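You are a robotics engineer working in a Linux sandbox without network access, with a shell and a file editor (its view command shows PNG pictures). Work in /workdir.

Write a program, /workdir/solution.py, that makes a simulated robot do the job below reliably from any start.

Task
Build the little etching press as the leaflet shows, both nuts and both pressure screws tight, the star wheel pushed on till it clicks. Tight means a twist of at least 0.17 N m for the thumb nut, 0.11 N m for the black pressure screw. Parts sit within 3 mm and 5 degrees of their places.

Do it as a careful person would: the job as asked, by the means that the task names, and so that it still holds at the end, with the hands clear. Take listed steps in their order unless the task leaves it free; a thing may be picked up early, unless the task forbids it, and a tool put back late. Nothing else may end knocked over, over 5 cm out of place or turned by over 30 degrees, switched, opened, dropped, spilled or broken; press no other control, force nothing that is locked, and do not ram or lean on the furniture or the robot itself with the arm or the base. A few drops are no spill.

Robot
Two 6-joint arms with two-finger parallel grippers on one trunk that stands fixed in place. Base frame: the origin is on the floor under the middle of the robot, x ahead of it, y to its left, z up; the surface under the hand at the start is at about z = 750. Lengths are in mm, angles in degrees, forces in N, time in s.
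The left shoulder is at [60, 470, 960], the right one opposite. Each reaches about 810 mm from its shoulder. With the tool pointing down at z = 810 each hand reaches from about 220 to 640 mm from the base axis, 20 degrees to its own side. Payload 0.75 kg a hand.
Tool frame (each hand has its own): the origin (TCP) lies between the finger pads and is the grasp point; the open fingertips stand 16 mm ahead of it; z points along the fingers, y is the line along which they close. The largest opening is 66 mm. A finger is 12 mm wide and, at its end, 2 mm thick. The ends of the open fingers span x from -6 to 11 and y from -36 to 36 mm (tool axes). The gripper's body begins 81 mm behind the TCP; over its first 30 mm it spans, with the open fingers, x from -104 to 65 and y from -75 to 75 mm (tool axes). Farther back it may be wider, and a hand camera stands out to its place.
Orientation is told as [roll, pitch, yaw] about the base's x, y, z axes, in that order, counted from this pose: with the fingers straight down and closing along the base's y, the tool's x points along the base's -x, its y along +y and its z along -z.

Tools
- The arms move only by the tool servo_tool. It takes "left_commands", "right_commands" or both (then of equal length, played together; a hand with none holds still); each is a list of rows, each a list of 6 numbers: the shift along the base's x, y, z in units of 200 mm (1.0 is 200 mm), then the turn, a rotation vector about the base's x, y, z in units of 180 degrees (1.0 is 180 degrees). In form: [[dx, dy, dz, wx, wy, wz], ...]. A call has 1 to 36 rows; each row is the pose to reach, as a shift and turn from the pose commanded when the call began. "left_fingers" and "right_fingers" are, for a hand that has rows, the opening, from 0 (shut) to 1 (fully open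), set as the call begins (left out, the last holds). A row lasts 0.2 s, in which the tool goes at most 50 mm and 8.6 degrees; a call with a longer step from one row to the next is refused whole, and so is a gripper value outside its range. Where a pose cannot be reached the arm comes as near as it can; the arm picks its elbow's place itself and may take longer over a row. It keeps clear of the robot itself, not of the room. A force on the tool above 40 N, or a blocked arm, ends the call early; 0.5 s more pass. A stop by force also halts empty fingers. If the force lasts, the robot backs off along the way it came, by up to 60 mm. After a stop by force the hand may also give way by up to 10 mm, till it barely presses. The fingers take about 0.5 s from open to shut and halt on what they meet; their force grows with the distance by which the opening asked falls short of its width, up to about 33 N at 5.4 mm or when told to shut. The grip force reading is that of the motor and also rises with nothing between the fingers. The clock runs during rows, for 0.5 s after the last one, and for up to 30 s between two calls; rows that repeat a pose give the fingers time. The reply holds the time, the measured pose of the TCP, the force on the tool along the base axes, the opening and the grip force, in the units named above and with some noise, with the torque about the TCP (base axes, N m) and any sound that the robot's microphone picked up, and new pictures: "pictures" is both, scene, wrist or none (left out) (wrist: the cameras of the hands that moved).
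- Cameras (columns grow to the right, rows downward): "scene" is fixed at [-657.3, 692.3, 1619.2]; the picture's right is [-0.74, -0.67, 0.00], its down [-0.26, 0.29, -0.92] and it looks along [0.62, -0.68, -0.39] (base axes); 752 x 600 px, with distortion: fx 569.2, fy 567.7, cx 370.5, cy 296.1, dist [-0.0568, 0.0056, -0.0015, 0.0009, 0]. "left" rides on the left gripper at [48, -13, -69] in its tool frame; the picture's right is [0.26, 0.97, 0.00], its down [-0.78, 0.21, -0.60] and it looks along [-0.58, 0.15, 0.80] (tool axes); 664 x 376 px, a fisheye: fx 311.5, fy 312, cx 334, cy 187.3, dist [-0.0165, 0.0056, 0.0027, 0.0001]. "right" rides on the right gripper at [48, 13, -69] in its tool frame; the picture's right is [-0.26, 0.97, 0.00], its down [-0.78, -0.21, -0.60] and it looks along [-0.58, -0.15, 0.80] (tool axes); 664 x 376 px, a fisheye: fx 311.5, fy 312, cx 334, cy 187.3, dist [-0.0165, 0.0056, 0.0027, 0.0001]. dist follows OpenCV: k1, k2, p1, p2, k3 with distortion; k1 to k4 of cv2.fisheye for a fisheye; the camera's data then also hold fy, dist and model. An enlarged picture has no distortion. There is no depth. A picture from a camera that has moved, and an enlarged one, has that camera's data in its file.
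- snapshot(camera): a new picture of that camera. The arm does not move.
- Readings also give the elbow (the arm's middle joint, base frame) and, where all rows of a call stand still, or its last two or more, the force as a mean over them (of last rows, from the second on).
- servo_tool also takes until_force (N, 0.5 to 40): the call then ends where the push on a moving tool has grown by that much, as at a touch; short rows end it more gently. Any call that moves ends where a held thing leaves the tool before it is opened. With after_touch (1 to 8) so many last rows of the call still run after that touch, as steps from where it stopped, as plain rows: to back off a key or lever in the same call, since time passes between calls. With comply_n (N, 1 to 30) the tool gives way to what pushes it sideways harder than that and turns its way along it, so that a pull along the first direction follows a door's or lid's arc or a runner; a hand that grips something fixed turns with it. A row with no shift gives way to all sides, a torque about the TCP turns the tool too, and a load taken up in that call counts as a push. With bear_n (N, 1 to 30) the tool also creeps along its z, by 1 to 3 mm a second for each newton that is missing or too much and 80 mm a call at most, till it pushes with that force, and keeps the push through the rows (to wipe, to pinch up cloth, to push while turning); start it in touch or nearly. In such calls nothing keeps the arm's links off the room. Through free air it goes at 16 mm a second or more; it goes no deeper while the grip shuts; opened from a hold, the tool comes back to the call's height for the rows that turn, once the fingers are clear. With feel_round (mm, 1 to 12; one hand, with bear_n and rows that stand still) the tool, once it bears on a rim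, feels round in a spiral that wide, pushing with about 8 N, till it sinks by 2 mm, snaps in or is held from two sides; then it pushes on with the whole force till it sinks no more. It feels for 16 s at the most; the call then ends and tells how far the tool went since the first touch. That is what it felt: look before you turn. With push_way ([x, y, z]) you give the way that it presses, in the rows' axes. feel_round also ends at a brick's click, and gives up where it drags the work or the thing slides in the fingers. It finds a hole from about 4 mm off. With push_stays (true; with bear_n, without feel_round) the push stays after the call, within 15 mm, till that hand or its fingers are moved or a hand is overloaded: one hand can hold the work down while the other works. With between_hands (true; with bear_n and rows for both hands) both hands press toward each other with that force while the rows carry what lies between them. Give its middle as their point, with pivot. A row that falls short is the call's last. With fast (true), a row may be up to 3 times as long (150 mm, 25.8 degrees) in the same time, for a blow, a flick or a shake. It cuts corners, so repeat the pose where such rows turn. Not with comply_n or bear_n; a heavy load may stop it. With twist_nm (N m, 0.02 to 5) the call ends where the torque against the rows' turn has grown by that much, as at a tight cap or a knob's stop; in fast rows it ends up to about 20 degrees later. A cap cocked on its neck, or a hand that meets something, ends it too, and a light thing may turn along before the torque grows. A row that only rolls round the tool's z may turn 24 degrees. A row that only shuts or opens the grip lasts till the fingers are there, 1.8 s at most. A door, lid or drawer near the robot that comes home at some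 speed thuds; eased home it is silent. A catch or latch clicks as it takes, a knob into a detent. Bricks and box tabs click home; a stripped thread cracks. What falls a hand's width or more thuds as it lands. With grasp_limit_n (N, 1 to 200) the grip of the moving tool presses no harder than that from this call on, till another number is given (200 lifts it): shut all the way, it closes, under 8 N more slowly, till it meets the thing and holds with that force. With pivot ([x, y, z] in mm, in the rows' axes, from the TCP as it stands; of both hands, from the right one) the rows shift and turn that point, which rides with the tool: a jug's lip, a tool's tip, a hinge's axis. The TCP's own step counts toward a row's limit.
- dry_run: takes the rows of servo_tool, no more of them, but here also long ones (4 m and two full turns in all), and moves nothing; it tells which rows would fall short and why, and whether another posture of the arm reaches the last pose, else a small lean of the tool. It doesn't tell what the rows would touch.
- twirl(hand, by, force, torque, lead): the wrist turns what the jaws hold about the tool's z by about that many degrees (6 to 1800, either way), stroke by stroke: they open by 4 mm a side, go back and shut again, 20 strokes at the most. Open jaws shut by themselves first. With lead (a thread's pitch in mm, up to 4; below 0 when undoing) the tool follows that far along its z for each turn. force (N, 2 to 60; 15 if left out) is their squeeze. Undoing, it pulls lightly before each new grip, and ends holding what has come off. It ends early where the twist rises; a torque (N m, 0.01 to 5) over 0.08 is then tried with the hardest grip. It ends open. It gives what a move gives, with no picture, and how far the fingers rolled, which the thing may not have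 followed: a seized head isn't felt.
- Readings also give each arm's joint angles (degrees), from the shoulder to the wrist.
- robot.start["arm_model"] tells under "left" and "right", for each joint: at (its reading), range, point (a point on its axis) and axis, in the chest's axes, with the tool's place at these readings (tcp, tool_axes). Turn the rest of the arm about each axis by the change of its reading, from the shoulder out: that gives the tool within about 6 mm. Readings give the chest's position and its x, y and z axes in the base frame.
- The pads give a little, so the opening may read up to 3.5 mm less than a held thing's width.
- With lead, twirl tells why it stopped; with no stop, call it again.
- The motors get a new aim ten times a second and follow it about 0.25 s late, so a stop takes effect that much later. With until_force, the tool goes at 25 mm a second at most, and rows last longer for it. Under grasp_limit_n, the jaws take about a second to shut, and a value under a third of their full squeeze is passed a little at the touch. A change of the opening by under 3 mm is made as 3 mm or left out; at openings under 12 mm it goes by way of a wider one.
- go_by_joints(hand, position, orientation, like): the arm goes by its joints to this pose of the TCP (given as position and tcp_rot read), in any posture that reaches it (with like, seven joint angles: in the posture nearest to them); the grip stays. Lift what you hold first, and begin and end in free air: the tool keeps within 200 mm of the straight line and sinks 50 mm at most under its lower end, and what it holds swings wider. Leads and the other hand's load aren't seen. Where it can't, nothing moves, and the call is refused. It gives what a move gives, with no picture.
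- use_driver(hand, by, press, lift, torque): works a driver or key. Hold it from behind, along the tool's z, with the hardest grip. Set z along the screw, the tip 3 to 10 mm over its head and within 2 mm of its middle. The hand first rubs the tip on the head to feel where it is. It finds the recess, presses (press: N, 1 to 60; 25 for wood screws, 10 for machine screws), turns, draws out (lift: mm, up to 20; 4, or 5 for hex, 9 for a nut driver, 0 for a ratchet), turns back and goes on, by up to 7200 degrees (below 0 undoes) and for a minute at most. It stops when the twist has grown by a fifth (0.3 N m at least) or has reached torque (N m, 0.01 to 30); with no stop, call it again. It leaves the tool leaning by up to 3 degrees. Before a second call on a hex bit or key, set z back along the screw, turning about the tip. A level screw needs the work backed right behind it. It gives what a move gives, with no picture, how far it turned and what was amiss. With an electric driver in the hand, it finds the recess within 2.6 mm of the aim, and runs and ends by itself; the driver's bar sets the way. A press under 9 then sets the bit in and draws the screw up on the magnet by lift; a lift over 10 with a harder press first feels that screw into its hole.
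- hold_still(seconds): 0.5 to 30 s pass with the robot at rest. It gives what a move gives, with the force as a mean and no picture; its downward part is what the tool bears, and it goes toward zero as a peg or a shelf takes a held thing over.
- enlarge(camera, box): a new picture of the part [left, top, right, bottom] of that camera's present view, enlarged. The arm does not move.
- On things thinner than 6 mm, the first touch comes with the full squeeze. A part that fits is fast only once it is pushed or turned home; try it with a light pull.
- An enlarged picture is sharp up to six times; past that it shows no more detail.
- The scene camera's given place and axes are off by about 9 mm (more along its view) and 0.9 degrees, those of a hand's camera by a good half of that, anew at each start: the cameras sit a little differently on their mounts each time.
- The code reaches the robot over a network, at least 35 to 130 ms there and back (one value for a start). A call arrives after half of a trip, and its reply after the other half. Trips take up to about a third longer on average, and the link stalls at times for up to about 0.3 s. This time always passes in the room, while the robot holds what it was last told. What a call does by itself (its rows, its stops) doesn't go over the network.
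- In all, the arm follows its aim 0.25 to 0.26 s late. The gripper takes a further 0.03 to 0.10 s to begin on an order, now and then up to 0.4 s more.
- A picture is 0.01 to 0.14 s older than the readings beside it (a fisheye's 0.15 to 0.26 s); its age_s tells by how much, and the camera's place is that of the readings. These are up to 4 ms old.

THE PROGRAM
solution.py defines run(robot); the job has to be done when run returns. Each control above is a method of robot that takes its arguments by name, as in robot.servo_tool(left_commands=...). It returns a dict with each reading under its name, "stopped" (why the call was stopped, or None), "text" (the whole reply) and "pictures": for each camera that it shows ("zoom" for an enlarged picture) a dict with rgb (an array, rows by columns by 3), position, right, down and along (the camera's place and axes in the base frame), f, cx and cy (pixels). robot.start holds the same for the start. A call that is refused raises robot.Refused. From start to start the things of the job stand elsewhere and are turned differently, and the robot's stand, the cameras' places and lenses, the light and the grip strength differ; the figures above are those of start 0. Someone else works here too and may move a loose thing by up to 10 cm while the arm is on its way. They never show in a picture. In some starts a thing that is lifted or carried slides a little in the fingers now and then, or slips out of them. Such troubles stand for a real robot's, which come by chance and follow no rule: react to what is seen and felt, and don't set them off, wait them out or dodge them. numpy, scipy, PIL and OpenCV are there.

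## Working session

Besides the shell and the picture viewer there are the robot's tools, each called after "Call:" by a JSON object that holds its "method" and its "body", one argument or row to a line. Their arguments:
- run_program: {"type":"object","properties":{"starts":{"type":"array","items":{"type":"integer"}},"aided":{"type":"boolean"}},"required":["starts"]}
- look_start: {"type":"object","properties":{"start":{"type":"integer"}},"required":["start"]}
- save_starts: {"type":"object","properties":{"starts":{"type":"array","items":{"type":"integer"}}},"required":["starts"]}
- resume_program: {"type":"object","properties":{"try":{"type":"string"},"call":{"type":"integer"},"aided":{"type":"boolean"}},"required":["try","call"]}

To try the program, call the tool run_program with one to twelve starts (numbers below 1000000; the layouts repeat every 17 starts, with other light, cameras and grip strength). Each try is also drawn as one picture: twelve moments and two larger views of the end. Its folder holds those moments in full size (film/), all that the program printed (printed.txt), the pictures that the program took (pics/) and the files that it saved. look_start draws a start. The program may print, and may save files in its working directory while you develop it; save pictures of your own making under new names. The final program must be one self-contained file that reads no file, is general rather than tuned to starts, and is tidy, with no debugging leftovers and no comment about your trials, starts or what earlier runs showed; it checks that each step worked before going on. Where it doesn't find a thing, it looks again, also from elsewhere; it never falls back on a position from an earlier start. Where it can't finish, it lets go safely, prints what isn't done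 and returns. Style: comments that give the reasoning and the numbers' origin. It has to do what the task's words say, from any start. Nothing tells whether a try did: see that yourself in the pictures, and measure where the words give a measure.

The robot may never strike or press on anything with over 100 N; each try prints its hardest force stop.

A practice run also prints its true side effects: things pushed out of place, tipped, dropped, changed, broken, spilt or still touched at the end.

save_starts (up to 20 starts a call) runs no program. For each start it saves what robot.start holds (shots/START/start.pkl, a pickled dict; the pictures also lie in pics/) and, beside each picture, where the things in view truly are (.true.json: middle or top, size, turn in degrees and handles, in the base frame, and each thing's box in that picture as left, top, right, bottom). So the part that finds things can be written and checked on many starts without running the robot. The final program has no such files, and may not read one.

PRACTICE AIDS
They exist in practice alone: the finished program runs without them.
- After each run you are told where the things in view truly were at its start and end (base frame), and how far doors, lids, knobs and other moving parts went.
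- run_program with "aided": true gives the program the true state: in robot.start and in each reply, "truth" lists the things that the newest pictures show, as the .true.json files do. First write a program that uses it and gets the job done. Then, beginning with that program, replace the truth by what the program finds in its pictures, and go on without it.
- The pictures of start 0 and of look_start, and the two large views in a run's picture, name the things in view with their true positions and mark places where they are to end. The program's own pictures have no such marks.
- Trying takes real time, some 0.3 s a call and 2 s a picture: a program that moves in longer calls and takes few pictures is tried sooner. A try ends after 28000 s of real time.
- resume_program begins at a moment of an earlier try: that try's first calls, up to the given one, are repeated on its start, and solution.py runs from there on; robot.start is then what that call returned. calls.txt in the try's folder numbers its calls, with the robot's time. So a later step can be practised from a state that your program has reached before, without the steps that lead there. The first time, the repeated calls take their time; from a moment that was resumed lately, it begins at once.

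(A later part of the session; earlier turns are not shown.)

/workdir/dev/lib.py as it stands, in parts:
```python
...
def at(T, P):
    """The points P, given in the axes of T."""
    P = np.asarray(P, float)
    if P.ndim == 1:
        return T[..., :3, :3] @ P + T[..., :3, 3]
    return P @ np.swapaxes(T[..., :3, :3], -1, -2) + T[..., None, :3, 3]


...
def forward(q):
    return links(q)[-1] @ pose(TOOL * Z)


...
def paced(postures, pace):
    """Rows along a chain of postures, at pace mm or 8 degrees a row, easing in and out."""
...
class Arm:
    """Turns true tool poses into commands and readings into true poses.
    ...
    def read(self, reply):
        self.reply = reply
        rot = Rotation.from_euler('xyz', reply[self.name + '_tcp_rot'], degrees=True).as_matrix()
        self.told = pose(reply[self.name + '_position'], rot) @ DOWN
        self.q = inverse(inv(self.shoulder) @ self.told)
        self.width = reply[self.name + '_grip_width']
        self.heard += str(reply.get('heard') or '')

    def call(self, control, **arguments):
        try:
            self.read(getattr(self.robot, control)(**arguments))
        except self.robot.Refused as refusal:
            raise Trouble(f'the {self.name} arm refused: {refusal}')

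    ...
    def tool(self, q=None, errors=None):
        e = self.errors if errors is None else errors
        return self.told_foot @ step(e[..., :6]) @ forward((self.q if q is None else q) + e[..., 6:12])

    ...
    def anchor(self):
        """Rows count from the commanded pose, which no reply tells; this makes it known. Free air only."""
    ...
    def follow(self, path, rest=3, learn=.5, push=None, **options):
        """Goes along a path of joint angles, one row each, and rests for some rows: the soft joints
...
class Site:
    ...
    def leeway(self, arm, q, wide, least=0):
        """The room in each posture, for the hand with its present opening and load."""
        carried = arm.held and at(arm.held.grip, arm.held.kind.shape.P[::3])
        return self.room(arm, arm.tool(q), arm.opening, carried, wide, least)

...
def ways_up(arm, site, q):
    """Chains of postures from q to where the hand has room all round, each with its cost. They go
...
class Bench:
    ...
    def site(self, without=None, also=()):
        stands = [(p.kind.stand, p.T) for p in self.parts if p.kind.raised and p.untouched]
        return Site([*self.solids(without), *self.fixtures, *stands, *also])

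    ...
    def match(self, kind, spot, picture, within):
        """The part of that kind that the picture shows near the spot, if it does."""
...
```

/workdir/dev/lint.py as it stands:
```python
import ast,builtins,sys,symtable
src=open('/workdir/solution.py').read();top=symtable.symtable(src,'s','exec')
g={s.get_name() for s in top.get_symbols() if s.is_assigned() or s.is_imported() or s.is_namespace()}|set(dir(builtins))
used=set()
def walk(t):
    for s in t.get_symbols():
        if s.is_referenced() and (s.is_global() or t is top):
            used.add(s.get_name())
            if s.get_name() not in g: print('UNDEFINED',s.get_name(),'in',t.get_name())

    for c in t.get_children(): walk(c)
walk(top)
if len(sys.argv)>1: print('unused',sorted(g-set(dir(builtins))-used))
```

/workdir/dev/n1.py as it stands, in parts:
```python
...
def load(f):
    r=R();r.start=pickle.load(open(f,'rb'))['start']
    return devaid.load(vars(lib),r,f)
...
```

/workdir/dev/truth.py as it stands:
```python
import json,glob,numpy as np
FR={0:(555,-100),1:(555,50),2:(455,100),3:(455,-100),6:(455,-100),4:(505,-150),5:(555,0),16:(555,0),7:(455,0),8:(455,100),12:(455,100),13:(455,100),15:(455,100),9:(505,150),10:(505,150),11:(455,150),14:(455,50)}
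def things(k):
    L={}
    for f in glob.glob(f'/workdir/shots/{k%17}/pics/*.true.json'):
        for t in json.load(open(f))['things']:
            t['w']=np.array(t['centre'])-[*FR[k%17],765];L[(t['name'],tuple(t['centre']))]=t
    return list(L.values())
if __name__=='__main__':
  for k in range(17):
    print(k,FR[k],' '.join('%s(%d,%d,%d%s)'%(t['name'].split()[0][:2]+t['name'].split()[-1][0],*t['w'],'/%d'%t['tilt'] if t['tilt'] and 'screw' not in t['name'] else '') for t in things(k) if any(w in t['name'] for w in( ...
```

```bash
cd /workdir/dev; cat n1.py | head -30; cat > /tmp/t.py <<'E'
from n1 import *
b=load('/workdir/runs/048_start95/s11.pkl')
a=b.arms[1];site=b.site()
print(a.q,a.opening,site.leeway(a,a.q[None],True,-np.inf),site.leeway(a,a.q[None]+[[1,0,0,0,0,0]],True,-np.inf),len(ways_up(a,site,a.q)))
a.opening=66
print(site.leeway(a,a.q[None],True,-np.inf),len(ways_up(a,site,a.q)))
print(at(a.tool(),a.skin)[:,1].min())
E
PYTHONPATH=. python /tmp/t.py
cat > /tmp/t2.py <<'E'
import re,glob,numpy as np
for d in sorted(glob.glob('/workdir/runs/04[78]_start*')):
    L=open(d+'/notes.txt').read().split('\n');first=[];later=[];prev=False
    for l in L:
        m=re.match(r'\d+\|   at \[(.*?)\]',l)
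        if m:
            v=np.linalg.norm(np.array(m[1].split(),float)[:3]);(later if prev else first).append(v)
        prev=bool(m)
    first,later=np.array(first),np.array(later)
    print(d[-12:],len(first),'first med %.1f 90%% %.1f max %.1f'%(np.median(first),np.percentile(first,90),first.max()),'| later',len(later),'med %.1f >4: %d >7: %d'%(np.median(later),(later>4).sum(),(later>7).sum()))
E
python /tmp/t2.py
```

```text
import pickle,sys,numpy as np
sys.path.insert(0,'/workdir/dev')
import lib,devaid
from lib import *
np.set_printoptions(precision=1,suppress=True,linewidth=200)
class R:
    Refused=Exception
def load(f):
    r=R();r.start=pickle.load(open(f,'rb'))['start']
    return devaid.load(vars(lib),r,f)
if __name__=='__main__':
    b=load('/workdir/runs/042_start0/s0.pkl');arm=b.arms[1]
    part=[p for p in b.parts if p.kind is SHORT][1]
    arm.q=np.array([ 67.79,60.69,64.35,-60.9,30.1,81.19]);goal=np.array([ 23.53,67.11,30.09,41.89,69.13,-80.29])
    part.T=pose((-165.43,173.44,21.2))@turn(Z,30-90)@pose(-SHORT.shape.middle);part.grip=inv(arm.tool())@part.T;arm.held=part;arm.opening=18.8
    site=b.site(part)
    print([ (c,w[-1]) for c,w in ways_up(arm,site,arm.q)]);print([ (c,w[-1]) for c,w in ways_up(arm,site,goal)])
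    q=arm.q
    line = np.vstack([q, arm.joints(pose(np.outer(np.arange(10, 131, 10), Z)) @ arm.tool(q))]);print(line)
    print(site.leeway(arm,line,False,-np.inf),site.leeway(arm,line,True,-np.inf))
    u=ways_up(arm,site,arm.q);d=ways_up(arm,site,goal)
    for i,a in u[-3:]:
        for j,c in d[-3:]:
            print(i,j,site.leeway(arm,between(a[-1],c[-1],1.2),True,-np.inf).min())
/047_start68 111 first med 1.3 90% 3.1 max 6.2 | later 45 med 2.0 >4: 4 >7: 0
/047_start70 88 first med 1.2 90% 2.8 max 4.7 | later 31 med 1.4 >4: 0 >7: 0
/047_start71 77 first med 1.2 90% 2.3 max 3.9 | later 16 med 1.3 >4: 0 >7: 0
/047_start74 81 first med 1.2 90% 2.7 max 4.8 | later 19 med 1.5 >4: 0 >7: 0
/047_start75 39 first med 1.2 90% 3.2 max 8.3 | later 21 med 3.2 >4: 6 >7: 5
/047_start76 76 first med 1.1 90% 2.4 max 5.0 | later 13 med 1.1 >4: 0 >7: 0
/047_start77 84 first med 1.1 90% 2.0 max 4.2 | later 17 med 2.1 >4: 1 >7: 0
/047_start78 84 first med 1.3 90% 2.7 max 4.7 | later 24 med 1.6 >4: 2 >7: 0
/047_start79 65 first med 1.3 90% 2.8 max 10.9 | later 32 med 3.3 >4: 10 >7: 10
/047_start80 83 first med 1.4 90% 2.9 max 5.0 | later 22 med 1.5 >4: 0 >7: 0
/047_start81 74 first med 1.3 90% 3.9 max 5.4 | later 28 med 2.2 >4: 6 >7: 0
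/047_start84 151 first med 1.2 90% 3.5 max 9.1 | later 82 med 2.3 >4: 17 >7: 3
048_start100 79 first med 1.1 90% 2.8 max 4.2 | later 17 med 1.3 >4: 0 >7: 0
048_start101 155 first med 1.6 90% 4.4 max 6.8 | later 130 med 2.8 >4: 26 >7: 3
/048_start86 68 first med 2.2 90% 4.8 max 7.6 | later 62 med 2.4 >4: 18 >7: 7
/048_start87 83 first med 1.0 90% 3.0 max 5.9 | later 30 med 1.9 >4: 0 >7: 0
/048_start88 68 first med 0.9 90% 2.5 max 4.2 | later 16 med 1.5 >4: 1 >7: 0
/048_start89 75 first med 1.2 90% 2.6 max 4.0 | later 19 med 1.7 >4: 1 >7: 0
/048_start90 170 first med 1.2 90% 2.9 max 4.9 | later 72 med 2.1 >4: 4 >7: 0
/048_start92 4 first med 0.6 90% 1.0 max 1.0 | later 0 med nan >4: 0 >7: 0
/048_start94 24 first med 1.6 90% 2.8 max 3.9 | later 14 med 1.9 >4: 1 >7: 1
/048_start95 15 first med 1.0 90% 1.4 max 1.9 | later 0 med nan >4: 0 >7: 0
/048_start98 55 first med 1.3 90% 2.9 max 4.9 | later 18 med 1.9 >4: 3 >7: 1
/048_start99 81 first med 1.4 90% 2.7 max 4.1 | later 36 med 2.5 >4: 5 >7: 1Traceback (most recent call last):
  File "/tmp/t.py", line 1, in <module>
    from n1 import *
  File "/workdir/dev/n1.py", line 3, in <module>
    import lib,devaid
  File "/workdir/dev/lib.py", line 13, in <module>
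    import cv2
ModuleNotFoundError: No module named 'cv2'
numpy/_core/fromnumeric.py:3860: RuntimeWarning: Mean of empty slice.
  return _methods._mean(a, axis=axis, dtype=dtype,
numpy/_core/_methods.py:144: RuntimeWarning: invalid value encountered in scalar divide
  ret = ret.dtype.type(ret / rcount)
```

```bash
cd /workdir/dev; PYTHONPATH=.:$PYTHONPATH python /tmp/t.py; sed -n 1,21p devaid.py; sed -n 46,70p devaid.py; cat x_play.py; f(){ sed -n "$2p" ../runs/048_start$1/notes.txt | grep -v "pic \|locate" | cut -c1-150; echo; }; f 86 900,1022
```

```text
[  4.7 -15.2 109.9   0.2  79.9 -77.8] 38.0 [12.5] [205.9] 5
[12.5] 5
-663.9371504113167
import os,pickle,numpy as np,cv2
from truth import FR
N=[0];LAST={}
def start(): return int(os.getcwd().split('start')[-1].split('_')[0])
class Proxy:
    def __init__(s,r): s.r=r;s.start=r.start;s.Refused=r.Refused;s.n=0
    def __getattr__(s,k):
        f=getattr(s.r,k)
        def g(**a):
            s.n+=1;o=f(**a)
            if o.get('pictures'): LAST['truth']=o.get('truth')
            return o
        return g
def truth(arm,kind,T):
    t=LAST.get('truth')
    if not t: return ''
    if isinstance(t,dict): t=t.get('things',t)
    m=T[:3,:3]@kind.shape.middle+T[:3,3];o=np.array([*FR[start()%17],765])
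    c=[(np.linalg.norm(np.array(x['centre'])-o-m),i) for i,x in enumerate(t) if kind.name in x['name'] and 'centre' in x]
    if not c: return 'TRUE none'
    x=t[min(c)[1]];return 'TRUE %s yaw %s tilt %s'%((np.array(x['centre'])-o).astype(int),x.get('yaw'),x.get('tilt'))
def memory():
    import resource
    return resource.getrusage(resource.RUSAGE_SELF).ru_maxrss//1024
def run(robot):
    rng=np.random.default_rng(int(os.getcwd().split('start')[-1]));L=[]
    a=Arm(robot,'right');a.anchor();print(robot.start['arm_model']['right'])
    for q0,like in (([0,52,25,40,85,10],1),([0,52,25,40,85,10],0),([0,25,75,0,80,30],1)):
            q0=np.array(q0,float);a.follow(paced(a.q,q0,40),rest=4)
            u=inverse(inv(a.shoulder)@a.aim);side=a.side.copy();side[side==0]=1;S=[]
            for k in range(70):
                rev=rng.random(6)<.2;side=np.where(rev,-side,side)
                u=u+side*(rng.choice([0,0,.04,.08,.15,.3,.6],6)+rev*2*PLAY*rng.uniform(.5,1.1,6))
                T=a.shoulder@forward(u);rot=Rotation.from_matrix((T@DOWN)[:3,:3]).as_euler('xyz',degrees=True)
                o=dict(like=[u[0],u[1]-11.15,0,u[2]+11.07,u[3],u[4]+.1,u[5]]) if like else {}
                a.read(robot.go_by_joints(hand='right',position=T[:3,3].tolist(),orientation=rot.tolist(),**o));a.aim=T
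                if k==0: print(a.reply['text'])
                a.read(robot.hold_still(seconds=.5))
                S.append((u,a.q,a.reply[a.name+'_joint angles'],a.reply['t'],0))
            L.append((a.name,S))
    pickle.dump(L,open('play.pkl','wb'))
148| strokes [28, 68, 40, 28, 40, 32, 32, 24, 28, 24, 28, 24, 24, 24, 24, 24, 24]
148| STROKE left 68 lean 37.5 t 1446.7
149|   near 20 [-3.75  1.59 -2.85  0.11 -0.48 -0.41]
149|   near 7 [-0.79 -0.08 -1.93  0.05 -0.17  0.31]
149|   at [-1.9  -1.07 -2.26  0.02 -0.17 -0.01]
149|   at [ 1.36 -0.68  1.03  0.19  0.43 -0.1 ]
149|   shut 23.8 25.0 32.7 [ 1.33 -0.27  1.06  0.19  0.43 -0.1 ]
149| STR 0 None False went 63 z 115.41 off [ 0.48  0.83 -2.  ] Tz 0.09 23.8
149|   at [ 2.28  2.54  3.18 -0.57  0.37  0.15]
149|   at [-1.57 -1.97 -2.88  0.   -0.07 -0.22]
149|   at [ 2.84 -2.25  2.17  0.29 -0.06  0.42]
149|   at [-0.53  1.03  0.62 -0.01 -0.18 -0.21]
149|   shut 23.8 25.0 33.1 [-0.62  0.62  0.44  0.07 -0.19 -0.36]
149| STR 1 None False went 63 z 114.96 off [ 1.04 -0.22 -0.43] Tz 0.08 23.8
149|   at [ 3.88  1.06  3.1  -0.34  0.35  0.08]
149|   at [ 2.32 -0.15  1.2   0.06  0.23  0.09]
149|   at [ 1.05 -0.56  1.69  0.15 -0.19 -0.13]
149|   shut 23.8 25.0 32.6 [ 1.09 -0.33  2.03  0.04 -0.29 -0.13]
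149| STR 2 None False went 63 z 114.88 off [ 0.4   0.27 -2.47] Tz 0.03 23.8
149|   at [ 0.92 -0.18  1.87 -0.01  0.04  0.02]
149|   at [ 1.47  0.21  1.18 -0.01  0.13  0.02]
149|   shut 23.8 25.0 33.6 [ 1.45 -0.1   1.08  0.09  0.03  0.02]
149| STR 3 None False went 63 z 114.74 off [ 0.16  1.07 -2.23] Tz 0.1 23.8
149|   at [ 0.66  0.31  0.26 -0.03 -0.17  0.03]
149|   shut 23.5 25.0 32.9 [ 1.67 -0.07 -0.55 -0.13  0.23 -0.15]
149| STR 4 None False went 64 z 114.62 off [ 0.35  1.76 -1.19] Tz 0.09 23.5
150|   at [-0.96  0.98 -1.79 -0.3  -0.07 -0.22]
150|   at [-1.15 -1.69 -0.95  0.28  0.05  0.26]
150|   at [ 5.39  0.35  4.12 -0.19  0.45  0.4 ]
150|   at [-1.48  1.47  0.05  0.   -0.07 -0.21]
150|   shut 23.5 25.0 33.2 [-1.4   0.23 -1.38  0.27  0.02 -0.13]
150| STR 5 None False went 63 z 114.41 off [ 0.63 -0.06  1.31] Tz 0.07 23.5
150|   track [0.84, 0.85] 237 [-0.72  0.28  0.09  0.01  0.    1.29] TRUE [ 0  0 60] yaw -90.0 tilt 0
150|   at [-2.24  1.17  0.4  -0.06 -0.17 -0.29]
150|   at [ 0.47  0.2  -0.48 -0.17  0.14 -0.07]
150|   shut 23.5 25.0 33.2 [ 0.29 -0.08 -0.46 -0.05  0.04  0.09]
150| STR 6 None False went 63 z 114.23 off [ 0.65  0.91 -0.2 ] Tz 0.11 23.5
150|   at [-0.82  0.3  -0.45  0.03 -0.3  -0.52]
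150|   shut 23.8 25.0 32.9 [-0.99  0.13 -0.31  0.13 -0.31 -0.51]
150| STR 7 None False went 64 z 113.94 off [0.92 0.08 0.5 ] Tz 0.03 23.8
150|   at [-1.77  1.3  -0.22 -0.06 -0.19 -0.52]
150|   at [-0.35  0.58  0.56 -0.11  0.26  0.24]
150|   shut 23.8 25.0 33.0 [-0.39 -0.09  0.72 -0.06 -0.04  0.33]
150| STR 8 None False went 63 z 113.73 off [ 0.9  -0.15 -0.6 ] Tz 0.09 23.8
150|   at [ 3.07 -0.61  4.02 -0.08  0.14  0.17]
150|   at [ 4.33  1.27  3.91 -0.32  0.25  0.24]
150|   at [ 0.31  1.7   1.53  0.07  0.13 -0.14]
150|   shut 23.8 25.0 33.1 [ 0.8   0.19  1.04  0.27  0.12 -0.14]
150| STR 9 None False went 63 z 113.39 off [ 0.25  0.49 -1.88] Tz 0.09 23.8
151|   at [ 5.04  2.83  3.42 -0.38  0.53 -0.24]
151|   at [-1.02  0.03 -0.63  0.31 -0.17  0.19]
151|   shut 23.5 25.0 33.1 [-0.77  0.14 -1.35  0.09  0.04  0.02]
151| STR 10 None False went 63 z 113.55 off [0.63 0.33 1.17] Tz 0.1 23.5
151|   at [ 1.42  1.93  2.82 -0.4   0.25  0.  ]
151|   at [ 2.48 -0.71  2.9  -0.01  0.03  0.02]
151|   at [-1.68  0.36 -0.51  0.18  0.13 -0.14]
151|   shut 23.5 25.0 33.4 [-1.88  0.16 -0.72  0.28  0.13 -0.14]
151| STR 11 None False went 63 z 113.24 off [ 0.75 -0.48  1.39] Tz 0.08 23.5
151|   track [0.88, 0.88] 228 [-0.25  0.2   0.02 -0.    0.01  1.22] TRUE [ 0  0 60] yaw -90.0 tilt 0
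151|   at [ 4.56  0.21  2.32 -0.07  0.44  0.16]
151|   at [-2.73  3.47  0.19 -0.18 -0.26 -0.05]
151|   at [-0.64 -0.16 -0.53  0.2  -0.09 -0.21]
151|   shut 23.5 25.0 32.8 [-0.89 -0.16 -0.87 -0.03 -0.09 -0.37]
151| STR 12 None True went 49 z 113.16 off [ 0.94 -0.74  0.94] Tz -0.38 23.5
151|   at [-1.62  0.65  0.04  0.12 -0.21 -0.67]
151|   shut 23.8 25.0 32.7 [-1.6   0.14  0.03  0.22 -0.22 -0.67]
151| STR 13 0.3 False went 22 z 113.02 off [0.47 0.24 0.31] Tz 0.4 23.5
152|   at [-1.2   3.71  1.   -0.19  0.14 -0.22]
152|   at [ 2.27 -1.07  2.71  0.02  0.02 -0.06]
152|   at [-0.03 -0.51 -0.8   0.03  0.25  0.17]
152|   shut 23.8 25.0 32.2 [-0.28  0.03 -0.74 -0.08  0.15  0.17]
152| STR 14 0.3 False went 21 z 113.15 off [ 1.16 -0.33 -0.  ] Tz 0.32 23.5
152|   at [ 0.24  0.19 -1.13 -0.07  0.25  0.17]
152|   shut 23.5 25.0 32.9 [-0.17 -0.21 -0.53  0.11 -0.06  0.18]
152| STR 15 0.2 False went 21 z 113.06 off [ 2.09 -1.1   0.27] Tz 0.29 23.5
152|   at [-2.95  3.   -1.45 -0.45  0.15 -0.31]
152|   at [-7.04 -1.59 -6.43  0.16 -0.58 -0.35]
152| TROUBLE the fingers do not get to their place
```

```bash
cd /workdir/dev; cat build.py; cat > x_play2.py <<'E'
def run(robot):
    rng=np.random.default_rng(1);L=[]
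    for name,s in (('left',1),('right',-1)):
        a=Arm(robot,name);a.anchor()
        for q0 in ([s*5,45,30,20,85,10],[s*5,15,85,0,75,30]):
            q0=np.array(q0,float);a.follow(paced(np.array([a.q,q0]),40),rest=4,learn=0);S=[]
            for k in range(50):
                d=rng.normal(size=6)*rng.choice([.12,.3,1])*[1,1,1.5,1,1,1]
                g=a.q+d+.15*(q0-a.q);b=a.q.copy();s0=a.side.copy()
                n=int(abs(g-b).max()/.6)+1
                a.follow(b+np.outer(np.arange(1,n+1)/n,g-b),rest=3,learn=0)
                q1=a.q.copy()
                if k%5==0: a.call('hold_still',seconds=1)
                S.append((b,g,q1,a.q.copy(),s0,a.side.copy()))
            L.append((name,np.array(S)))
        a.follow(paced(np.array([a.q,[s*5,-15,110,0,80,0]]),40),rest=4,learn=0)
    pickle.dump(L,open('play.pkl','wb'))
E
python build.py x_play2.py; python lint.py
```

```text
import sys,glob,re
final='final' in sys.argv
src=''.join(open(f).read() for f in sorted(glob.glob('/workdir/src/[0-9]*.py')))
if final: src=''.join(l for l in src.splitlines(True) if '# DEV' not in l)
open('/workdir/dev/lib.py','w').write(src)
extra=[a for a in sys.argv[1:] if a.endswith('.py')]
if extra: src+='\n'+open(extra[0]).read()
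if 'lib' not in sys.argv: open('/workdir/solution.py','w').write(src)
```

Call:
{"method": "run_program", "body": {
  "starts": [86,89,101,94,76,92]
}}

```text
start 86: the program ran to its end; ended at 412 s after 248 calls; force stops 0; side effects: none; picture: runs/049_start86/film.png
truly, at the start (base frame, mm): short bearing block middle [370.0, 195.0, 766.0], turned -117.0 degrees; tall bearing block middle [418.0, -37.0, 773.0], turned -103.0 degrees; guide roller middle [480.0, 340.0, 775.0], turned -90.0 degrees; short bearing block middle [549.0, 464.0, 766.0], turned -176.0 degrees; tall bearing block middle [404.0, -283.0, 773.0], turned -76.0 degrees; guide roller middle [480.0, 405.0, 775.0], turned -90.0 degrees; lower roller middle [485.0, 250.0, 782.0], turned -90.0 degrees; long-shafted roller middle [484.0, -150.0, 782.0], turned -90.0 degrees; little press bed middle [610.0, 330.0, 773.0], turned -90.0 degrees; felt pad middle [385.0, 50.0, 772.0], turned -90.0 degrees; crosshead middle [500.0, -245.0, 773.0], turned -90.0 degrees; thumb nut middle [442.0, 46.0, 767.0], turned 15.0 degrees; thumb nut middle [353.0, -42.0, 767.0], turned -89.0 degrees; black pressure screw middle [383.0, -128.0, 774.0], turned -119.0 degrees; black pressure screw middle [670.0, -284.0, 774.0], turned 73.0 degrees; little star wheel middle [612.0, -195.0, 778.0], turned -90.0 degrees
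truly, at the end (base frame, mm): short bearing block middle [370.0, 195.0, 766.0], turned -117.0 degrees; tall bearing block middle [418.0, -37.0, 773.0], turned -103.0 degrees; guide roller middle [480.0, 340.0, 775.0], turned -90.0 degrees; short bearing block middle [549.0, 464.0, 766.0], turned -176.0 degrees; tall bearing block middle [404.0, -283.0, 773.0], turned -76.0 degrees; guide roller middle [480.0, 405.0, 775.0], turned -90.0 degrees; lower roller middle [485.0, 250.0, 782.0], turned -90.0 degrees; long-shafted roller middle [484.0, -150.0, 782.0], turned -90.0 degrees; little press bed middle [610.0, 330.0, 773.0], turned -90.0 degrees; felt pad middle [385.0, 50.0, 772.0], turned -90.0 degrees; crosshead middle [500.0, -245.0, 773.0], turned -90.0 degrees; thumb nut middle [442.0, 46.0, 767.0], turned 15.0 degrees; thumb nut middle [353.0, -42.0, 767.0], turned -89.0 degrees; black pressure screw middle [383.0, -128.0, 774.0], turned -119.0 degrees; little star wheel middle [612.0, -195.0, 778.0], turned -90.0 degrees

start 89: the program ran to its end; ended at 402 s after 248 calls; force stops 0; side effects: none; picture: runs/049_start89/film.png
truly, at the start (base frame, mm): short bearing block middle [316.0, -9.0, 766.0], turned 178.0 degrees; tall bearing block middle [307.0, -431.0, 773.0], turned 57.0 degrees; guide roller middle [430.0, 140.0, 775.0], turned -90.0 degrees; short bearing block middle [418.0, 288.0, 756.0], turned 82.0 degrees; tall bearing block middle [404.0, -174.0, 773.0], turned 118.0 degrees; guide roller middle [430.0, 205.0, 775.0], turned -90.0 degrees; lower roller middle [435.0, 50.0, 782.0], turned -90.0 degrees; long-shafted roller middle [435.0, -350.0, 782.0], turned -90.0 degrees; little press bed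 middle [560.0, 130.0, 773.0], turned -90.0 degrees; felt pad middle [335.0, -150.0, 772.0], turned -90.0 degrees; crosshead middle [450.0, -445.0, 773.0], turned -90.0 degrees; thumb nut middle [383.0, -278.0, 767.0], turned 75.0 degrees; thumb nut middle [306.0, -507.0, 767.0], turned -109.0 degrees; black pressure screw middle [277.0, -574.0, 764.0], turned -144.0 degrees; black pressure screw middle [482.0, -561.0, 766.0], turned -158.0 degrees; little star wheel middle [562.0, -395.0, 778.0], turned -90.0 degrees
truly, at the end (base frame, mm): short bearing block middle [316.0, -9.0, 766.0], turned 178.0 degrees; tall bearing block middle [307.0, -431.0, 773.0], turned 57.0 degrees; guide roller middle [430.0, 140.0, 775.0], turned -90.0 degrees; short bearing block middle [418.0, 288.0, 756.0], turned 82.0 degrees; tall bearing block middle [404.0, -174.0, 773.0], turned 118.0 degrees; guide roller middle [430.0, 205.0, 775.0], turned -90.0 degrees; lower roller middle [435.0, 50.0, 782.0], turned -90.0 degrees; long-shafted roller middle [435.0, -350.0, 782.0], turned -90.0 degrees; little press bed middle [560.0, 130.0, 773.0], turned -90.0 degrees; felt pad middle [335.0, -150.0, 772.0], turned -90.0 degrees; crosshead middle [450.0, -445.0, 773.0], turned -90.0 degrees; thumb nut middle [383.0, -278.0, 767.0], turned 75.0 degrees; thumb nut middle [306.0, -507.0, 767.0], turned -109.0 degrees; black pressure screw middle [277.0, -574.0, 764.0], turned -144.0 degrees; black pressure screw middle [482.0, -561.0, 766.0], turned -158.0 degrees; little star wheel middle [562.0, -395.0, 778.0], turned -90.0 degrees

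start 101: the program ran to its end; ended at 411 s after 248 calls; force stops 0; side effects: none; picture: runs/049_start101/film.png
truly, at the start (base frame, mm): short bearing block middle [346.0, 129.0, 766.0], turned 123.0 degrees; tall bearing block middle [428.0, -400.0, 773.0], turned -147.0 degrees; guide roller middle [480.0, 290.0, 775.0], turned -90.0 degrees; short bearing block middle [361.0, 351.0, 766.0], turned -115.0 degrees; tall bearing block middle [347.0, -415.0, 772.0], turned 87.0 degrees; guide roller middle [480.0, 355.0, 775.0], turned -90.0 degrees; lower roller middle [485.0, 200.0, 782.0], turned -90.0 degrees; long-shafted roller middle [484.0, -200.0, 782.0], turned -90.0 degrees; little press bed middle [610.0, 280.0, 773.0], turned -90.0 degrees; felt pad middle [385.0, 0.0, 772.0], turned -90.0 degrees; crosshead middle [500.0, -295.0, 773.0], turned -90.0 degrees; thumb nut middle [374.0, -272.0, 767.0], turned -117.0 degrees; thumb nut middle [613.0, -430.0, 759.0], turned 102.0 degrees; black pressure screw middle [345.0, -316.0, 774.0], turned 83.0 degrees; black pressure screw middle [576.0, -362.0, 774.0], turned 32.0 degrees; little star wheel middle [666.0, -335.0, 778.0], turned 89.0 degrees
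truly, at the end (base frame, mm): short bearing block middle [346.0, 129.0, 766.0], turned 123.0 degrees; tall bearing block middle [428.0, -400.0, 773.0], turned -147.0 degrees; guide roller middle [480.0, 290.0, 775.0], turned -90.0 degrees; short bearing block middle [361.0, 351.0, 766.0], turned -115.0 degrees; tall bearing block middle [347.0, -415.0, 772.0], turned 87.0 degrees; guide roller middle [480.0, 355.0, 775.0], turned -90.0 degrees; lower roller middle [485.0, 200.0, 782.0], turned -90.0 degrees; long-shafted roller middle [484.0, -200.0, 782.0], turned -90.0 degrees; little press bed middle [610.0, 280.0, 773.0], turned -90.0 degrees; felt pad middle [385.0, 0.0, 772.0], turned -90.0 degrees; crosshead middle [500.0, -295.0, 773.0], turned -90.0 degrees; thumb nut middle [374.0, -272.0, 767.0], turned -117.0 degrees; thumb nut middle [613.0, -430.0, 759.0], turned 102.0 degrees; black pressure screw middle [345.0, -316.0, 774.0], turned 83.0 degrees; black pressure screw middle [576.0, -362.0, 774.0], turned 32.0 degrees; little star wheel middle [666.0, -335.0, 778.0], turned 89.0 degrees

start 94: the program ran to its end; ended at 401 s after 248 calls; force stops 0; side effects: none; picture: runs/049_start94/film.png
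truly, at the start (base frame, mm): short bearing block middle [414.0, 277.0, 766.0], turned 147.0 degrees; tall bearing block middle [327.0, 32.0, 773.0], turned -133.0 degrees; guide roller middle [430.0, 440.0, 775.0], turned -90.0 degrees; short bearing block middle [468.0, 542.0, 766.0], turned -141.0 degrees; tall bearing block middle [287.0, 232.0, 772.0], turned -179.0 degrees; guide roller middle [430.0, 505.0, 775.0], turned -90.0 degrees; lower roller middle [435.0, 350.0, 782.0], turned -90.0 degrees; long-shafted roller middle [434.0, -50.0, 782.0], turned -90.0 degrees; little press bed middle [560.0, 430.0, 773.0], turned -90.0 degrees; felt pad middle [335.0, 150.0, 772.0], turned -90.0 degrees; crosshead middle [450.0, -145.0, 773.0], turned -90.0 degrees; thumb nut middle [385.0, 48.0, 767.0], turned -178.0 degrees; thumb nut middle [329.0, -282.0, 762.0], turned 178.0 degrees; black pressure screw middle [315.0, -155.0, 774.0], turned -71.0 degrees; black pressure screw middle [710.0, -212.0, 760.0], turned -72.0 degrees; little star wheel middle [562.0, -95.0, 778.0], turned -90.0 degrees
truly, at the end (base frame, mm): short bearing block middle [414.0, 277.0, 766.0], turned 147.0 degrees; tall bearing block middle [327.0, 32.0, 773.0], turned -133.0 degrees; guide roller middle [430.0, 440.0, 775.0], turned -90.0 degrees; short bearing block middle [468.0, 542.0, 766.0], turned -141.0 degrees; tall bearing block middle [287.0, 232.0, 772.0], turned -179.0 degrees; guide roller middle [430.0, 505.0, 775.0], turned -90.0 degrees; lower roller middle [435.0, 350.0, 782.0], turned -90.0 degrees; long-shafted roller middle [434.0, -50.0, 782.0], turned -90.0 degrees; little press bed middle [560.0, 430.0, 773.0], turned -90.0 degrees; felt pad middle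 [335.0, 150.0, 772.0], turned -90.0 degrees; crosshead middle [450.0, -145.0, 773.0], turned -90.0 degrees; thumb nut middle [385.0, 48.0, 767.0], turned -178.0 degrees; thumb nut middle [329.0, -282.0, 762.0], turned 178.0 degrees; black pressure screw middle [315.0, -155.0, 774.0], turned -71.0 degrees; little star wheel middle [562.0, -95.0, 778.0], turned -90.0 degrees

start 76: the program ran to its end; ended at 415 s after 248 calls; force stops 0; side effects: none; picture: runs/049_start76/film.png
truly, at the start (base frame, mm): short bearing block middle [405.0, 246.0, 766.0], turned 46.0 degrees; tall bearing block middle [257.0, -260.0, 773.0], turned -129.0 degrees; guide roller middle [380.0, 390.0, 775.0], turned -90.0 degrees; short bearing block middle [284.0, 451.0, 766.0], turned 25.0 degrees; guide roller middle [380.0, 455.0, 775.0], turned -90.0 degrees; lower roller middle [385.0, 300.0, 782.0], turned -90.0 degrees; long-shafted roller middle [385.0, -100.0, 782.0], turned -90.0 degrees; little press bed middle [510.0, 380.0, 773.0], turned -90.0 degrees; felt pad middle [285.0, 100.0, 772.0], turned -90.0 degrees; crosshead middle [400.0, -195.0, 773.0], turned -90.0 degrees; thumb nut middle [330.0, 3.0, 767.0], turned 143.0 degrees; thumb nut middle [246.0, -75.0, 767.0], turned -72.0 degrees; black pressure screw middle [286.0, -185.0, 774.0], turned -176.0 degrees; black pressure screw middle [499.0, -257.0, 774.0], turned -179.0 degrees; little star wheel middle [512.0, -145.0, 778.0], turned -90.0 degrees; little press work board middle [400.0, 100.0, 763.0], turned -90.0 degrees
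truly, at the end (base frame, mm): short bearing block middle [405.0, 246.0, 766.0], turned 46.0 degrees; tall bearing block middle [257.0, -260.0, 773.0], turned -129.0 degrees; guide roller middle [380.0, 390.0, 775.0], turned -90.0 degrees; short bearing block middle [284.0, 451.0, 766.0], turned 25.0 degrees; tall bearing block middle [412.0, -258.0, 773.0], turned -35.0 degrees; guide roller middle [380.0, 455.0, 775.0], turned -90.0 degrees; lower roller middle [385.0, 300.0, 782.0], turned -90.0 degrees; long-shafted roller middle [385.0, -100.0, 782.0], turned -90.0 degrees; little press bed middle [510.0, 380.0, 773.0], turned -90.0 degrees; felt pad middle [285.0, 100.0, 772.0], turned -90.0 degrees; crosshead middle [400.0, -195.0, 773.0], turned -90.0 degrees; thumb nut middle [330.0, 3.0, 767.0], turned 143.0 degrees; black pressure screw middle [286.0, -185.0, 774.0], turned -176.0 degrees; black pressure screw middle [499.0, -257.0, 774.0], turned -179.0 degrees; little star wheel middle [512.0, -145.0, 778.0], turned -90.0 degrees
truly, parts that move: wet room sliding door slides from 0 (shut) to 1060 (open) mm: 1060 at the start, 1060 to 1060 on the way, 1060 at the end

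start 92: the program ran to its end; ended at 418 s after 248 calls; force stops 0; side effects: none; picture: runs/049_start92/film.png
truly, at the start (base frame, mm): short bearing block middle [351.0, 79.0, 766.0], turned 121.0 degrees; tall bearing block middle [328.0, -115.0, 773.0], turned 153.0 degrees; guide roller middle [380.0, 290.0, 775.0], turned -90.0 degrees; short bearing block middle [452.0, 241.0, 766.0], turned -20.0 degrees; tall bearing block middle [413.0, -409.0, 773.0], turned -33.0 degrees; guide roller middle [380.0, 355.0, 775.0], turned -90.0 degrees; lower roller middle [385.0, 200.0, 782.0], turned -90.0 degrees; long-shafted roller middle [384.0, -200.0, 782.0], turned -90.0 degrees; little press bed middle [510.0, 280.0, 773.0], turned -90.0 degrees; felt pad middle [285.0, 0.0, 772.0], turned -90.0 degrees; crosshead middle [400.0, -295.0, 773.0], turned -90.0 degrees; thumb nut middle [522.0, -430.0, 759.0], turned 13.0 degrees; thumb nut middle [326.0, -365.0, 767.0], turned 139.0 degrees; black pressure screw middle [229.0, -479.0, 764.0], turned 84.0 degrees; black pressure screw middle [486.0, -349.0, 774.0], turned -50.0 degrees; little star wheel middle [512.0, -245.0, 778.0], turned -90.0 degrees
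truly, at the end (base frame, mm): short bearing block middle [351.0, 79.0, 766.0], turned 121.0 degrees; tall bearing block middle [328.0, -115.0, 773.0], turned 153.0 degrees; guide roller middle [380.0, 290.0, 775.0], turned -90.0 degrees; short bearing block middle [452.0, 241.0, 766.0], turned -20.0 degrees; tall bearing block middle [413.0, -409.0, 773.0], turned -33.0 degrees; guide roller middle [380.0, 355.0, 775.0], turned -90.0 degrees; lower roller middle [385.0, 200.0, 782.0], turned -90.0 degrees; long-shafted roller middle [384.0, -200.0, 782.0], turned -90.0 degrees; little press bed middle [510.0, 280.0, 773.0], turned -90.0 degrees; felt pad middle [285.0, 0.0, 772.0], turned -90.0 degrees; crosshead middle [400.0, -295.0, 773.0], turned -90.0 degrees; thumb nut middle [522.0, -430.0, 759.0], turned 13.0 degrees; thumb nut middle [326.0, -365.0, 767.0], turned 139.0 degrees; black pressure screw middle [229.0, -479.0, 764.0], turned 84.0 degrees; black pressure screw middle [486.0, -349.0, 774.0], turned -50.0 degrees; little star wheel middle [512.0, -245.0, 778.0], turned -90.0 degrees
```

```bash
cd /workdir/dev; python build.py; cat > /tmp/t3.py <<'E'
import pickle,numpy as np,glob
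np.set_printoptions(precision=2,suppress=True,linewidth=200)
PLAY = np.array([.29, .6, .36, .1, .1, .2])
for d in sorted(glob.glob('/workdir/runs/049_start*')):
    for k,(name,S) in enumerate(pickle.load(open(d+'/play.pkl','rb'))):
        b,g,q1,q2,s0,s=np.moveaxis(S,1,0);e=g-q1;P=[];R=[]
        for j in range(6):
            ok=abs(g-b)[:,j]>.1
            A=np.c_[np.ones(ok.sum()),s[ok,j]];x=np.linalg.lstsq(A,e[ok,j],rcond=None)[0];P.append(PLAY[j]+x[1]);R.append((e[ok,j]-A@x).std())
        print(d[-3:],name[0],k%2,'play',np.array(P),'res',np.array(R),'creep',abs(q2-q1)[::5].mean(0)[:3])
E
python /tmp/t3.py
```

```text
101 l 0 play [0.18 0.7  0.29 0.1  0.1  0.24] res [0.11 0.21 0.46 0.14 0.26 0.15] creep [0.02 0.05 0.11]
101 l 1 play [0.2  0.56 0.42 0.14 0.07 0.31] res [0.12 0.11 0.15 0.13 0.16 0.12] creep [0.02 0.04 0.04]
101 r 0 play [0.34 0.7  0.27 0.18 0.05 0.3 ] res [0.11 0.28 0.56 0.15 0.38 0.15] creep [0.02 0.06 0.13]
101 r 1 play [ 0.33  0.56  0.38  0.13 -0.03  0.29] res [0.11 0.16 0.22 0.13 0.19 0.18] creep [0.03 0.03 0.05]
t76 l 0 play [0.3  0.67 0.25 0.13 0.07 0.22] res [0.09 0.16 0.43 0.14 0.3  0.17] creep [0.02 0.04 0.11]
t76 l 1 play [0.29 0.56 0.39 0.14 0.09 0.3 ] res [0.1  0.12 0.14 0.13 0.14 0.16] creep [0.03 0.02 0.06]
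t76 r 0 play [0.25 0.65 0.2  0.13 0.01 0.25] res [0.1  0.2  0.41 0.14 0.24 0.15] creep [0.01 0.04 0.1 ]
t76 r 1 play [0.26 0.56 0.34 0.09 0.08 0.25] res [0.11 0.09 0.16 0.14 0.14 0.16] creep [0.01 0.04 0.05]
t86 l 0 play [0.19 0.61 0.29 0.12 0.12 0.25] res [0.08 0.23 0.61 0.14 0.35 0.17] creep [0.01 0.04 0.09]
t86 l 1 play [0.24 0.55 0.34 0.13 0.1  0.25] res [0.1  0.13 0.19 0.13 0.17 0.14] creep [0.03 0.02 0.04]
t86 r 0 play [0.23 0.65 0.3  0.13 0.07 0.33] res [0.1  0.2  0.37 0.14 0.22 0.19] creep [0.02 0.06 0.09]
t86 r 1 play [0.27 0.51 0.42 0.1  0.1  0.28] res [0.11 0.14 0.17 0.11 0.18 0.17] creep [0.03 0.02 0.04]
t89 l 0 play [0.33 0.64 0.2  0.11 0.03 0.3 ] res [0.07 0.19 0.34 0.14 0.26 0.13] creep [0.01 0.06 0.1 ]
t89 l 1 play [0.32 0.56 0.42 0.09 0.06 0.27] res [0.08 0.09 0.1  0.13 0.16 0.11] creep [0.02 0.03 0.06]
t89 r 0 play [ 0.28  0.73  0.29  0.14 -0.02  0.28] res [0.07 0.18 0.29 0.12 0.22 0.15] creep [0.01 0.05 0.11]
t89 r 1 play [0.32 0.56 0.47 0.05 0.04 0.27] res [0.08 0.09 0.11 0.13 0.13 0.14] creep [0.02 0.04 0.06]
t92 l 0 play [0.23 0.6  0.23 0.09 0.09 0.25] res [0.07 0.2  0.35 0.12 0.31 0.14] creep [0.02 0.03 0.07]
t92 l 1 play [0.26 0.54 0.45 0.09 0.08 0.34] res [0.1  0.12 0.17 0.13 0.14 0.15] creep [0.03 0.03 0.05]
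t92 r 0 play [ 0.22  0.74  0.21  0.09 -0.01  0.27] res [0.09 0.22 0.39 0.14 0.3  0.15] creep [0.01 0.05 0.08]
t92 r 1 play [0.26 0.54 0.31 0.07 0.06 0.21] res [0.1  0.13 0.16 0.12 0.16 0.15] creep [0.02 0.03 0.04]
t94 l 0 play [0.25 0.68 0.28 0.09 0.08 0.23] res [0.11 0.18 0.37 0.15 0.29 0.16] creep [0.01 0.05 0.09]
t94 l 1 play [0.27 0.6  0.43 0.1  0.03 0.26] res [0.09 0.13 0.17 0.14 0.16 0.14] creep [0.02 0.03 0.06]
t94 r 0 play [0.3  0.72 0.29 0.13 0.09 0.28] res [0.08 0.19 0.3  0.13 0.28 0.13] creep [0.02 0.06 0.1 ]
t94 r 1 play [0.28 0.53 0.4  0.07 0.08 0.28] res [0.1  0.14 0.13 0.14 0.15 0.19] creep [0.02 0.04 0.05]
```

```bash
cd /workdir/dev; cat > /tmp/t3.py <<'E'
import pickle,numpy as np,glob
from lib import *
np.set_printoptions(precision=2,suppress=True,linewidth=200)
A={0:[],1:[]}
for d in sorted(glob.glob('/workdir/runs/049_start*')):
    for k,(name,S) in enumerate(pickle.load(open(d+'/play.pkl','rb'))):
        b,g,q1,q2,s0,s=np.moveaxis(S,1,0)
        e=(forward(q1)-forward(g))[:,:3,3];e-=e.mean(0)
        print(d[-3:],name[0],k%2,'tool sd',e.std(0),'max',abs(e).max(0),'bias',(g-q1).mean(0))
        ej=q1-g;ej-=ej.mean(0)
        A[k%2].append(np.c_[g-b,ej,s0,s,e])
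for k in A:
    D=np.vstack(A[k]);d,e,s0,s,t=D[:,:6],D[:,6:12],D[:,12:18],D[:,18:24],D[:,24:]
    print('posture',k);print(np.corrcoef(e.T)[1:5,1:5])
    for j in (0,1,2,4):
        X=np.c_[d,s,s0];x=np.linalg.lstsq(X,e[:,j],rcond=None)[0];print(j,x[:6],x[6:12],x[12:],'res',e[:,j].std().round(2),(e[:,j]-X@x).std().round(2))
    for j in (0,1,2):
        for lo,hi in ((0,.04),(.04,.15),(.15,.4),(.4,1),(1,9)):
            for rev in (0,1):
                m=(abs(d[:,j])>lo)&(abs(d[:,j])<=hi)&((s[:,j]!=s0[:,j])==rev)
                if m.sum()>3: print('  j',j,lo,'rev',rev,m.sum(),'over %.2f sd %.2f'%((e[m,j]*s[m,j]).mean(),(e[m,j]*s[m,j]).std()),end=';')
            print()
E
PYTHONPATH=.:$PYTHONPATH python /tmp/t3.py
```

```text
101 l 0 tool sd [0.58 1.28 1.85] max [1.61 3.47 4.26] bias [ 0.02  0.04 -0.05 -0.02 -0.01  0.03]
101 l 1 tool sd [0.66 0.82 0.81] max [1.63 2.11 1.76] bias [-0.03 -0.06  0.05 -0.04 -0.05 -0.03]
101 r 0 tool sd [0.86 0.9  2.  ] max [2.32 1.79 7.92] bias [-0.    0.11 -0.12  0.06  0.05 -0.01]
101 r 1 tool sd [0.69 0.7  1.11] max [1.69 1.82 2.07] bias [-0.1  -0.    0.01  0.06 -0.   -0.03]
t76 l 0 tool sd [0.58 0.67 1.73] max [1.86 1.87 4.27] bias [ 0.03  0.01  0.04 -0.   -0.09 -0.05]
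t76 l 1 tool sd [0.57 0.46 0.72] max [1.34 1.13 1.73] bias [ 0.01 -0.01  0.08 -0.01 -0.04 -0.  ]
t76 r 0 tool sd [0.62 0.79 1.7 ] max [1.62 2.11 3.44] bias [-0.02  0.02  0.12  0.03 -0.09 -0.02]
t76 r 1 tool sd [0.51 0.55 0.84] max [1.07 1.41 1.93] bias [-0.02 -0.01  0.04 -0.   -0.04 -0.02]
t86 l 0 tool sd [0.85 1.06 2.39] max [2.16 1.95 7.  ] bias [-0.02  0.02 -0.12  0.01  0.1   0.02]
t86 l 1 tool sd [0.59 0.66 0.95] max [1.3  1.8  2.72] bias [ 0.02  0.01  0.01 -0.   -0.03 -0.01]
t86 r 0 tool sd [0.59 0.92 1.64] max [1.44 2.12 3.79] bias [ 0.01  0.1  -0.2  -0.    0.1   0.02]
t86 r 1 tool sd [0.71 0.73 1.12] max [1.87 2.45 2.67] bias [-0.01  0.02  0.05 -0.01 -0.05 -0.01]
t89 l 0 tool sd [0.66 0.59 1.5 ] max [1.7  1.55 3.36] bias [ 0.01  0.09 -0.05 -0.01 -0.03  0.  ]
t89 l 1 tool sd [0.59 0.52 0.79] max [1.48 1.03 1.64] bias [-0.03  0.01 -0.01  0.02 -0.03 -0.06]
t89 r 0 tool sd [0.63 0.55 1.73] max [2.02 1.06 5.05] bias [-0.06  0.13 -0.16  0.05  0.08 -0.01]
t89 r 1 tool sd [0.65 0.47 0.86] max [1.23 1.06 1.76] bias [-0.05  0.02 -0.08 -0.04  0.06  0.  ]
t92 l 0 tool sd [0.68 0.69 1.34] max [1.55 1.83 3.62] bias [ 0.02  0.01  0.08 -0.06 -0.13 -0.04]
t92 l 1 tool sd [0.66 0.63 1.07] max [1.59 1.89 2.29] bias [-0.02  0.02  0.05 -0.11 -0.05 -0.03]
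t92 r 0 tool sd [0.65 0.91 1.85] max [1.59 2.93 4.67] bias [ 0.    0.06 -0.    0.04 -0.02 -0.  ]
t92 r 1 tool sd [0.54 0.59 0.88] max [1.48 1.37 2.74] bias [ 0.05  0.07 -0.03 -0.04 -0.    0.11]
t94 l 0 tool sd [0.63 0.88 1.58] max [1.42 2.83 4.22] bias [ 0.    0.05 -0.14  0.02 -0.02  0.  ]
t94 l 1 tool sd [0.7  0.47 0.88] max [1.89 1.16 2.22] bias [-0.01  0.01 -0.02 -0.02 -0.   -0.06]
t94 r 0 tool sd [0.62 0.66 1.52] max [1.18 1.61 4.99] bias [-0.01  0.11 -0.21 -0.01  0.07  0.02]
t94 r 1 tool sd [0.77 0.6  1.1 ] max [1.68 1.51 2.48] bias [-0.02  0.07 -0.11 -0.01  0.04 -0.04]
posture 0
[[ 1.   -0.72  0.05  0.66]
 [-0.72  1.    0.03 -0.79]
 [ 0.05  0.03  1.   -0.01]
 [ 0.66 -0.79 -0.01  1.  ]]
0 [ 0.    0.01 -0.    0.03  0.    0.  ] [ 0.03 -0.01  0.    0.    0.01  0.01] [ 0.    0.    0.01 -0.01  0.   -0.  ] res 0.1 0.1
1 [-0.01 -0.14 -0.01 -0.03  0.02  0.01] [ 0.01  0.01 -0.    0.01 -0.02 -0.  ] [ 0.    0.03  0.    0.   -0.01 -0.  ] res 0.21 0.19
2 [ 0.05  0.05 -0.03  0.03  0.02  0.  ] [-0.04 -0.01  0.14 -0.01  0.03  0.02] [ 0.01 -0.02  0.01  0.    0.01  0.01] res 0.43 0.41
4 [-0.02 -0.03 -0.03  0.   -0.05  0.  ] [ 0.01  0.    0.    0.    0.06 -0.02] [-0.02  0.02 -0.    0.01  0.01 -0.01] res 0.3 0.29
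  j 0 0 rev 0 43 over 0.05 sd 0.06;
  j 0 0.04 rev 0 45 over 0.04 sd 0.09;  j 0 0.04 rev 1 65 over 0.02 sd 0.09;
  j 0 0.15 rev 0 115 over 0.03 sd 0.10;  j 0 0.15 rev 1 123 over 0.03 sd 0.11;
  j 0 0.4 rev 0 86 over 0.04 sd 0.10;  j 0 0.4 rev 1 47 over 0.01 sd 0.10;
  j 0 1 rev 0 29 over 0.04 sd 0.10;  j 0 1 rev 1 47 over 0.04 sd 0.11;
  j 1 0 rev 0 62 over 0.09 sd 0.16;
  j 1 0.04 rev 0 88 over 0.03 sd 0.15;  j 1 0.04 rev 1 68 over 0.01 sd 0.16;
  j 1 0.15 rev 0 78 over -0.04 sd 0.19;  j 1 0.15 rev 1 93 over -0.08 sd 0.19;
  j 1 0.4 rev 0 60 over -0.05 sd 0.21;  j 1 0.4 rev 1 72 over -0.10 sd 0.25;
  j 1 1 rev 0 39 over -0.17 sd 0.21;  j 1 1 rev 1 40 over -0.20 sd 0.21;
  j 2 0 rev 0 31 over 0.24 sd 0.31;
  j 2 0.04 rev 0 46 over 0.24 sd 0.37;  j 2 0.04 rev 1 38 over 0.23 sd 0.37;
  j 2 0.15 rev 0 90 over 0.08 sd 0.40;  j 2 0.15 rev 1 76 over 0.10 sd 0.34;
  j 2 0.4 rev 0 99 over 0.07 sd 0.45;  j 2 0.4 rev 1 81 over 0.06 sd 0.46;
  j 2 1 rev 0 55 over 0.12 sd 0.43;  j 2 1 rev 1 84 over 0.11 sd 0.42;
posture 1
[[ 1.   -0.46 -0.06  0.33]
 [-0.46  1.    0.1  -0.57]
 [-0.06  0.1   1.    0.03]
 [ 0.33 -0.57  0.03  1.  ]]
0 [-0.01 -0.01  0.    0.01 -0.01  0.  ] [ 0.02  0.   -0.    0.01  0.   -0.  ] [ 0.    0.    0.   -0.01 -0.01 -0.01] res 0.11 0.1
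1 [-0.01 -0.04 -0.01 -0.03  0.    0.02] [ 0.01  0.07 -0.01  0.01 -0.   -0.01] [ 0.02  0.01 -0.    0.   -0.01  0.  ] res 0.13 0.12
2 [ 0.01  0.04 -0.04  0.03  0.01 -0.  ] [-0.    0.01 -0.01 -0.01 -0.   -0.  ] [-0.01 -0.    0.02 -0.    0.01  0.  ] res 0.16 0.15
4 [ 0.01 -0.   -0.   -0.03 -0.06  0.01] [-0.01 -0.02 -0.03  0.01  0.07 -0.01] [ 0.    0.   -0.01 -0.01  0.   -0.01] res 0.17 0.15
  j 0 0 rev 0 42 over 0.05 sd 0.06;
  j 0 0.04 rev 0 69 over 0.04 sd 0.10;  j 0 0.04 rev 1 47 over 0.02 sd 0.11;
  j 0 0.15 rev 0 107 over 0.01 sd 0.09;  j 0 0.15 rev 1 93 over 0.01 sd 0.11;
  j 0 0.4 rev 0 102 over 0.00 sd 0.11;  j 0 0.4 rev 1 69 over 0.01 sd 0.12;
  j 0 1 rev 0 36 over 0.02 sd 0.10;  j 0 1 rev 1 35 over 0.00 sd 0.12;
  j 1 0 rev 0 44 over 0.11 sd 0.08;
  j 1 0.04 rev 0 74 over 0.06 sd 0.11;  j 1 0.04 rev 1 61 over 0.08 sd 0.11;
  j 1 0.15 rev 0 103 over 0.05 sd 0.11;  j 1 0.15 rev 1 104 over 0.06 sd 0.15;
  j 1 0.4 rev 0 70 over 0.04 sd 0.12;  j 1 0.4 rev 1 74 over 0.01 sd 0.11;
  j 1 1 rev 0 41 over 0.03 sd 0.11;  j 1 1 rev 1 29 over 0.08 sd 0.11;
  j 2 0 rev 0 25 over 0.05 sd 0.09;
  j 2 0.04 rev 0 46 over 0.08 sd 0.11;  j 2 0.04 rev 1 42 over -0.03 sd 0.12;
  j 2 0.15 rev 0 94 over -0.03 sd 0.13;  j 2 0.15 rev 1 105 over -0.05 sd 0.17;
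  j 2 0.4 rev 0 117 over -0.04 sd 0.17;  j 2 0.4 rev 1 79 over -0.05 sd 0.18;
  j 2 1 rev 0 56 over -0.03 sd 0.18;  j 2 1 rev 1 36 over -0.07 sd 0.18;
```

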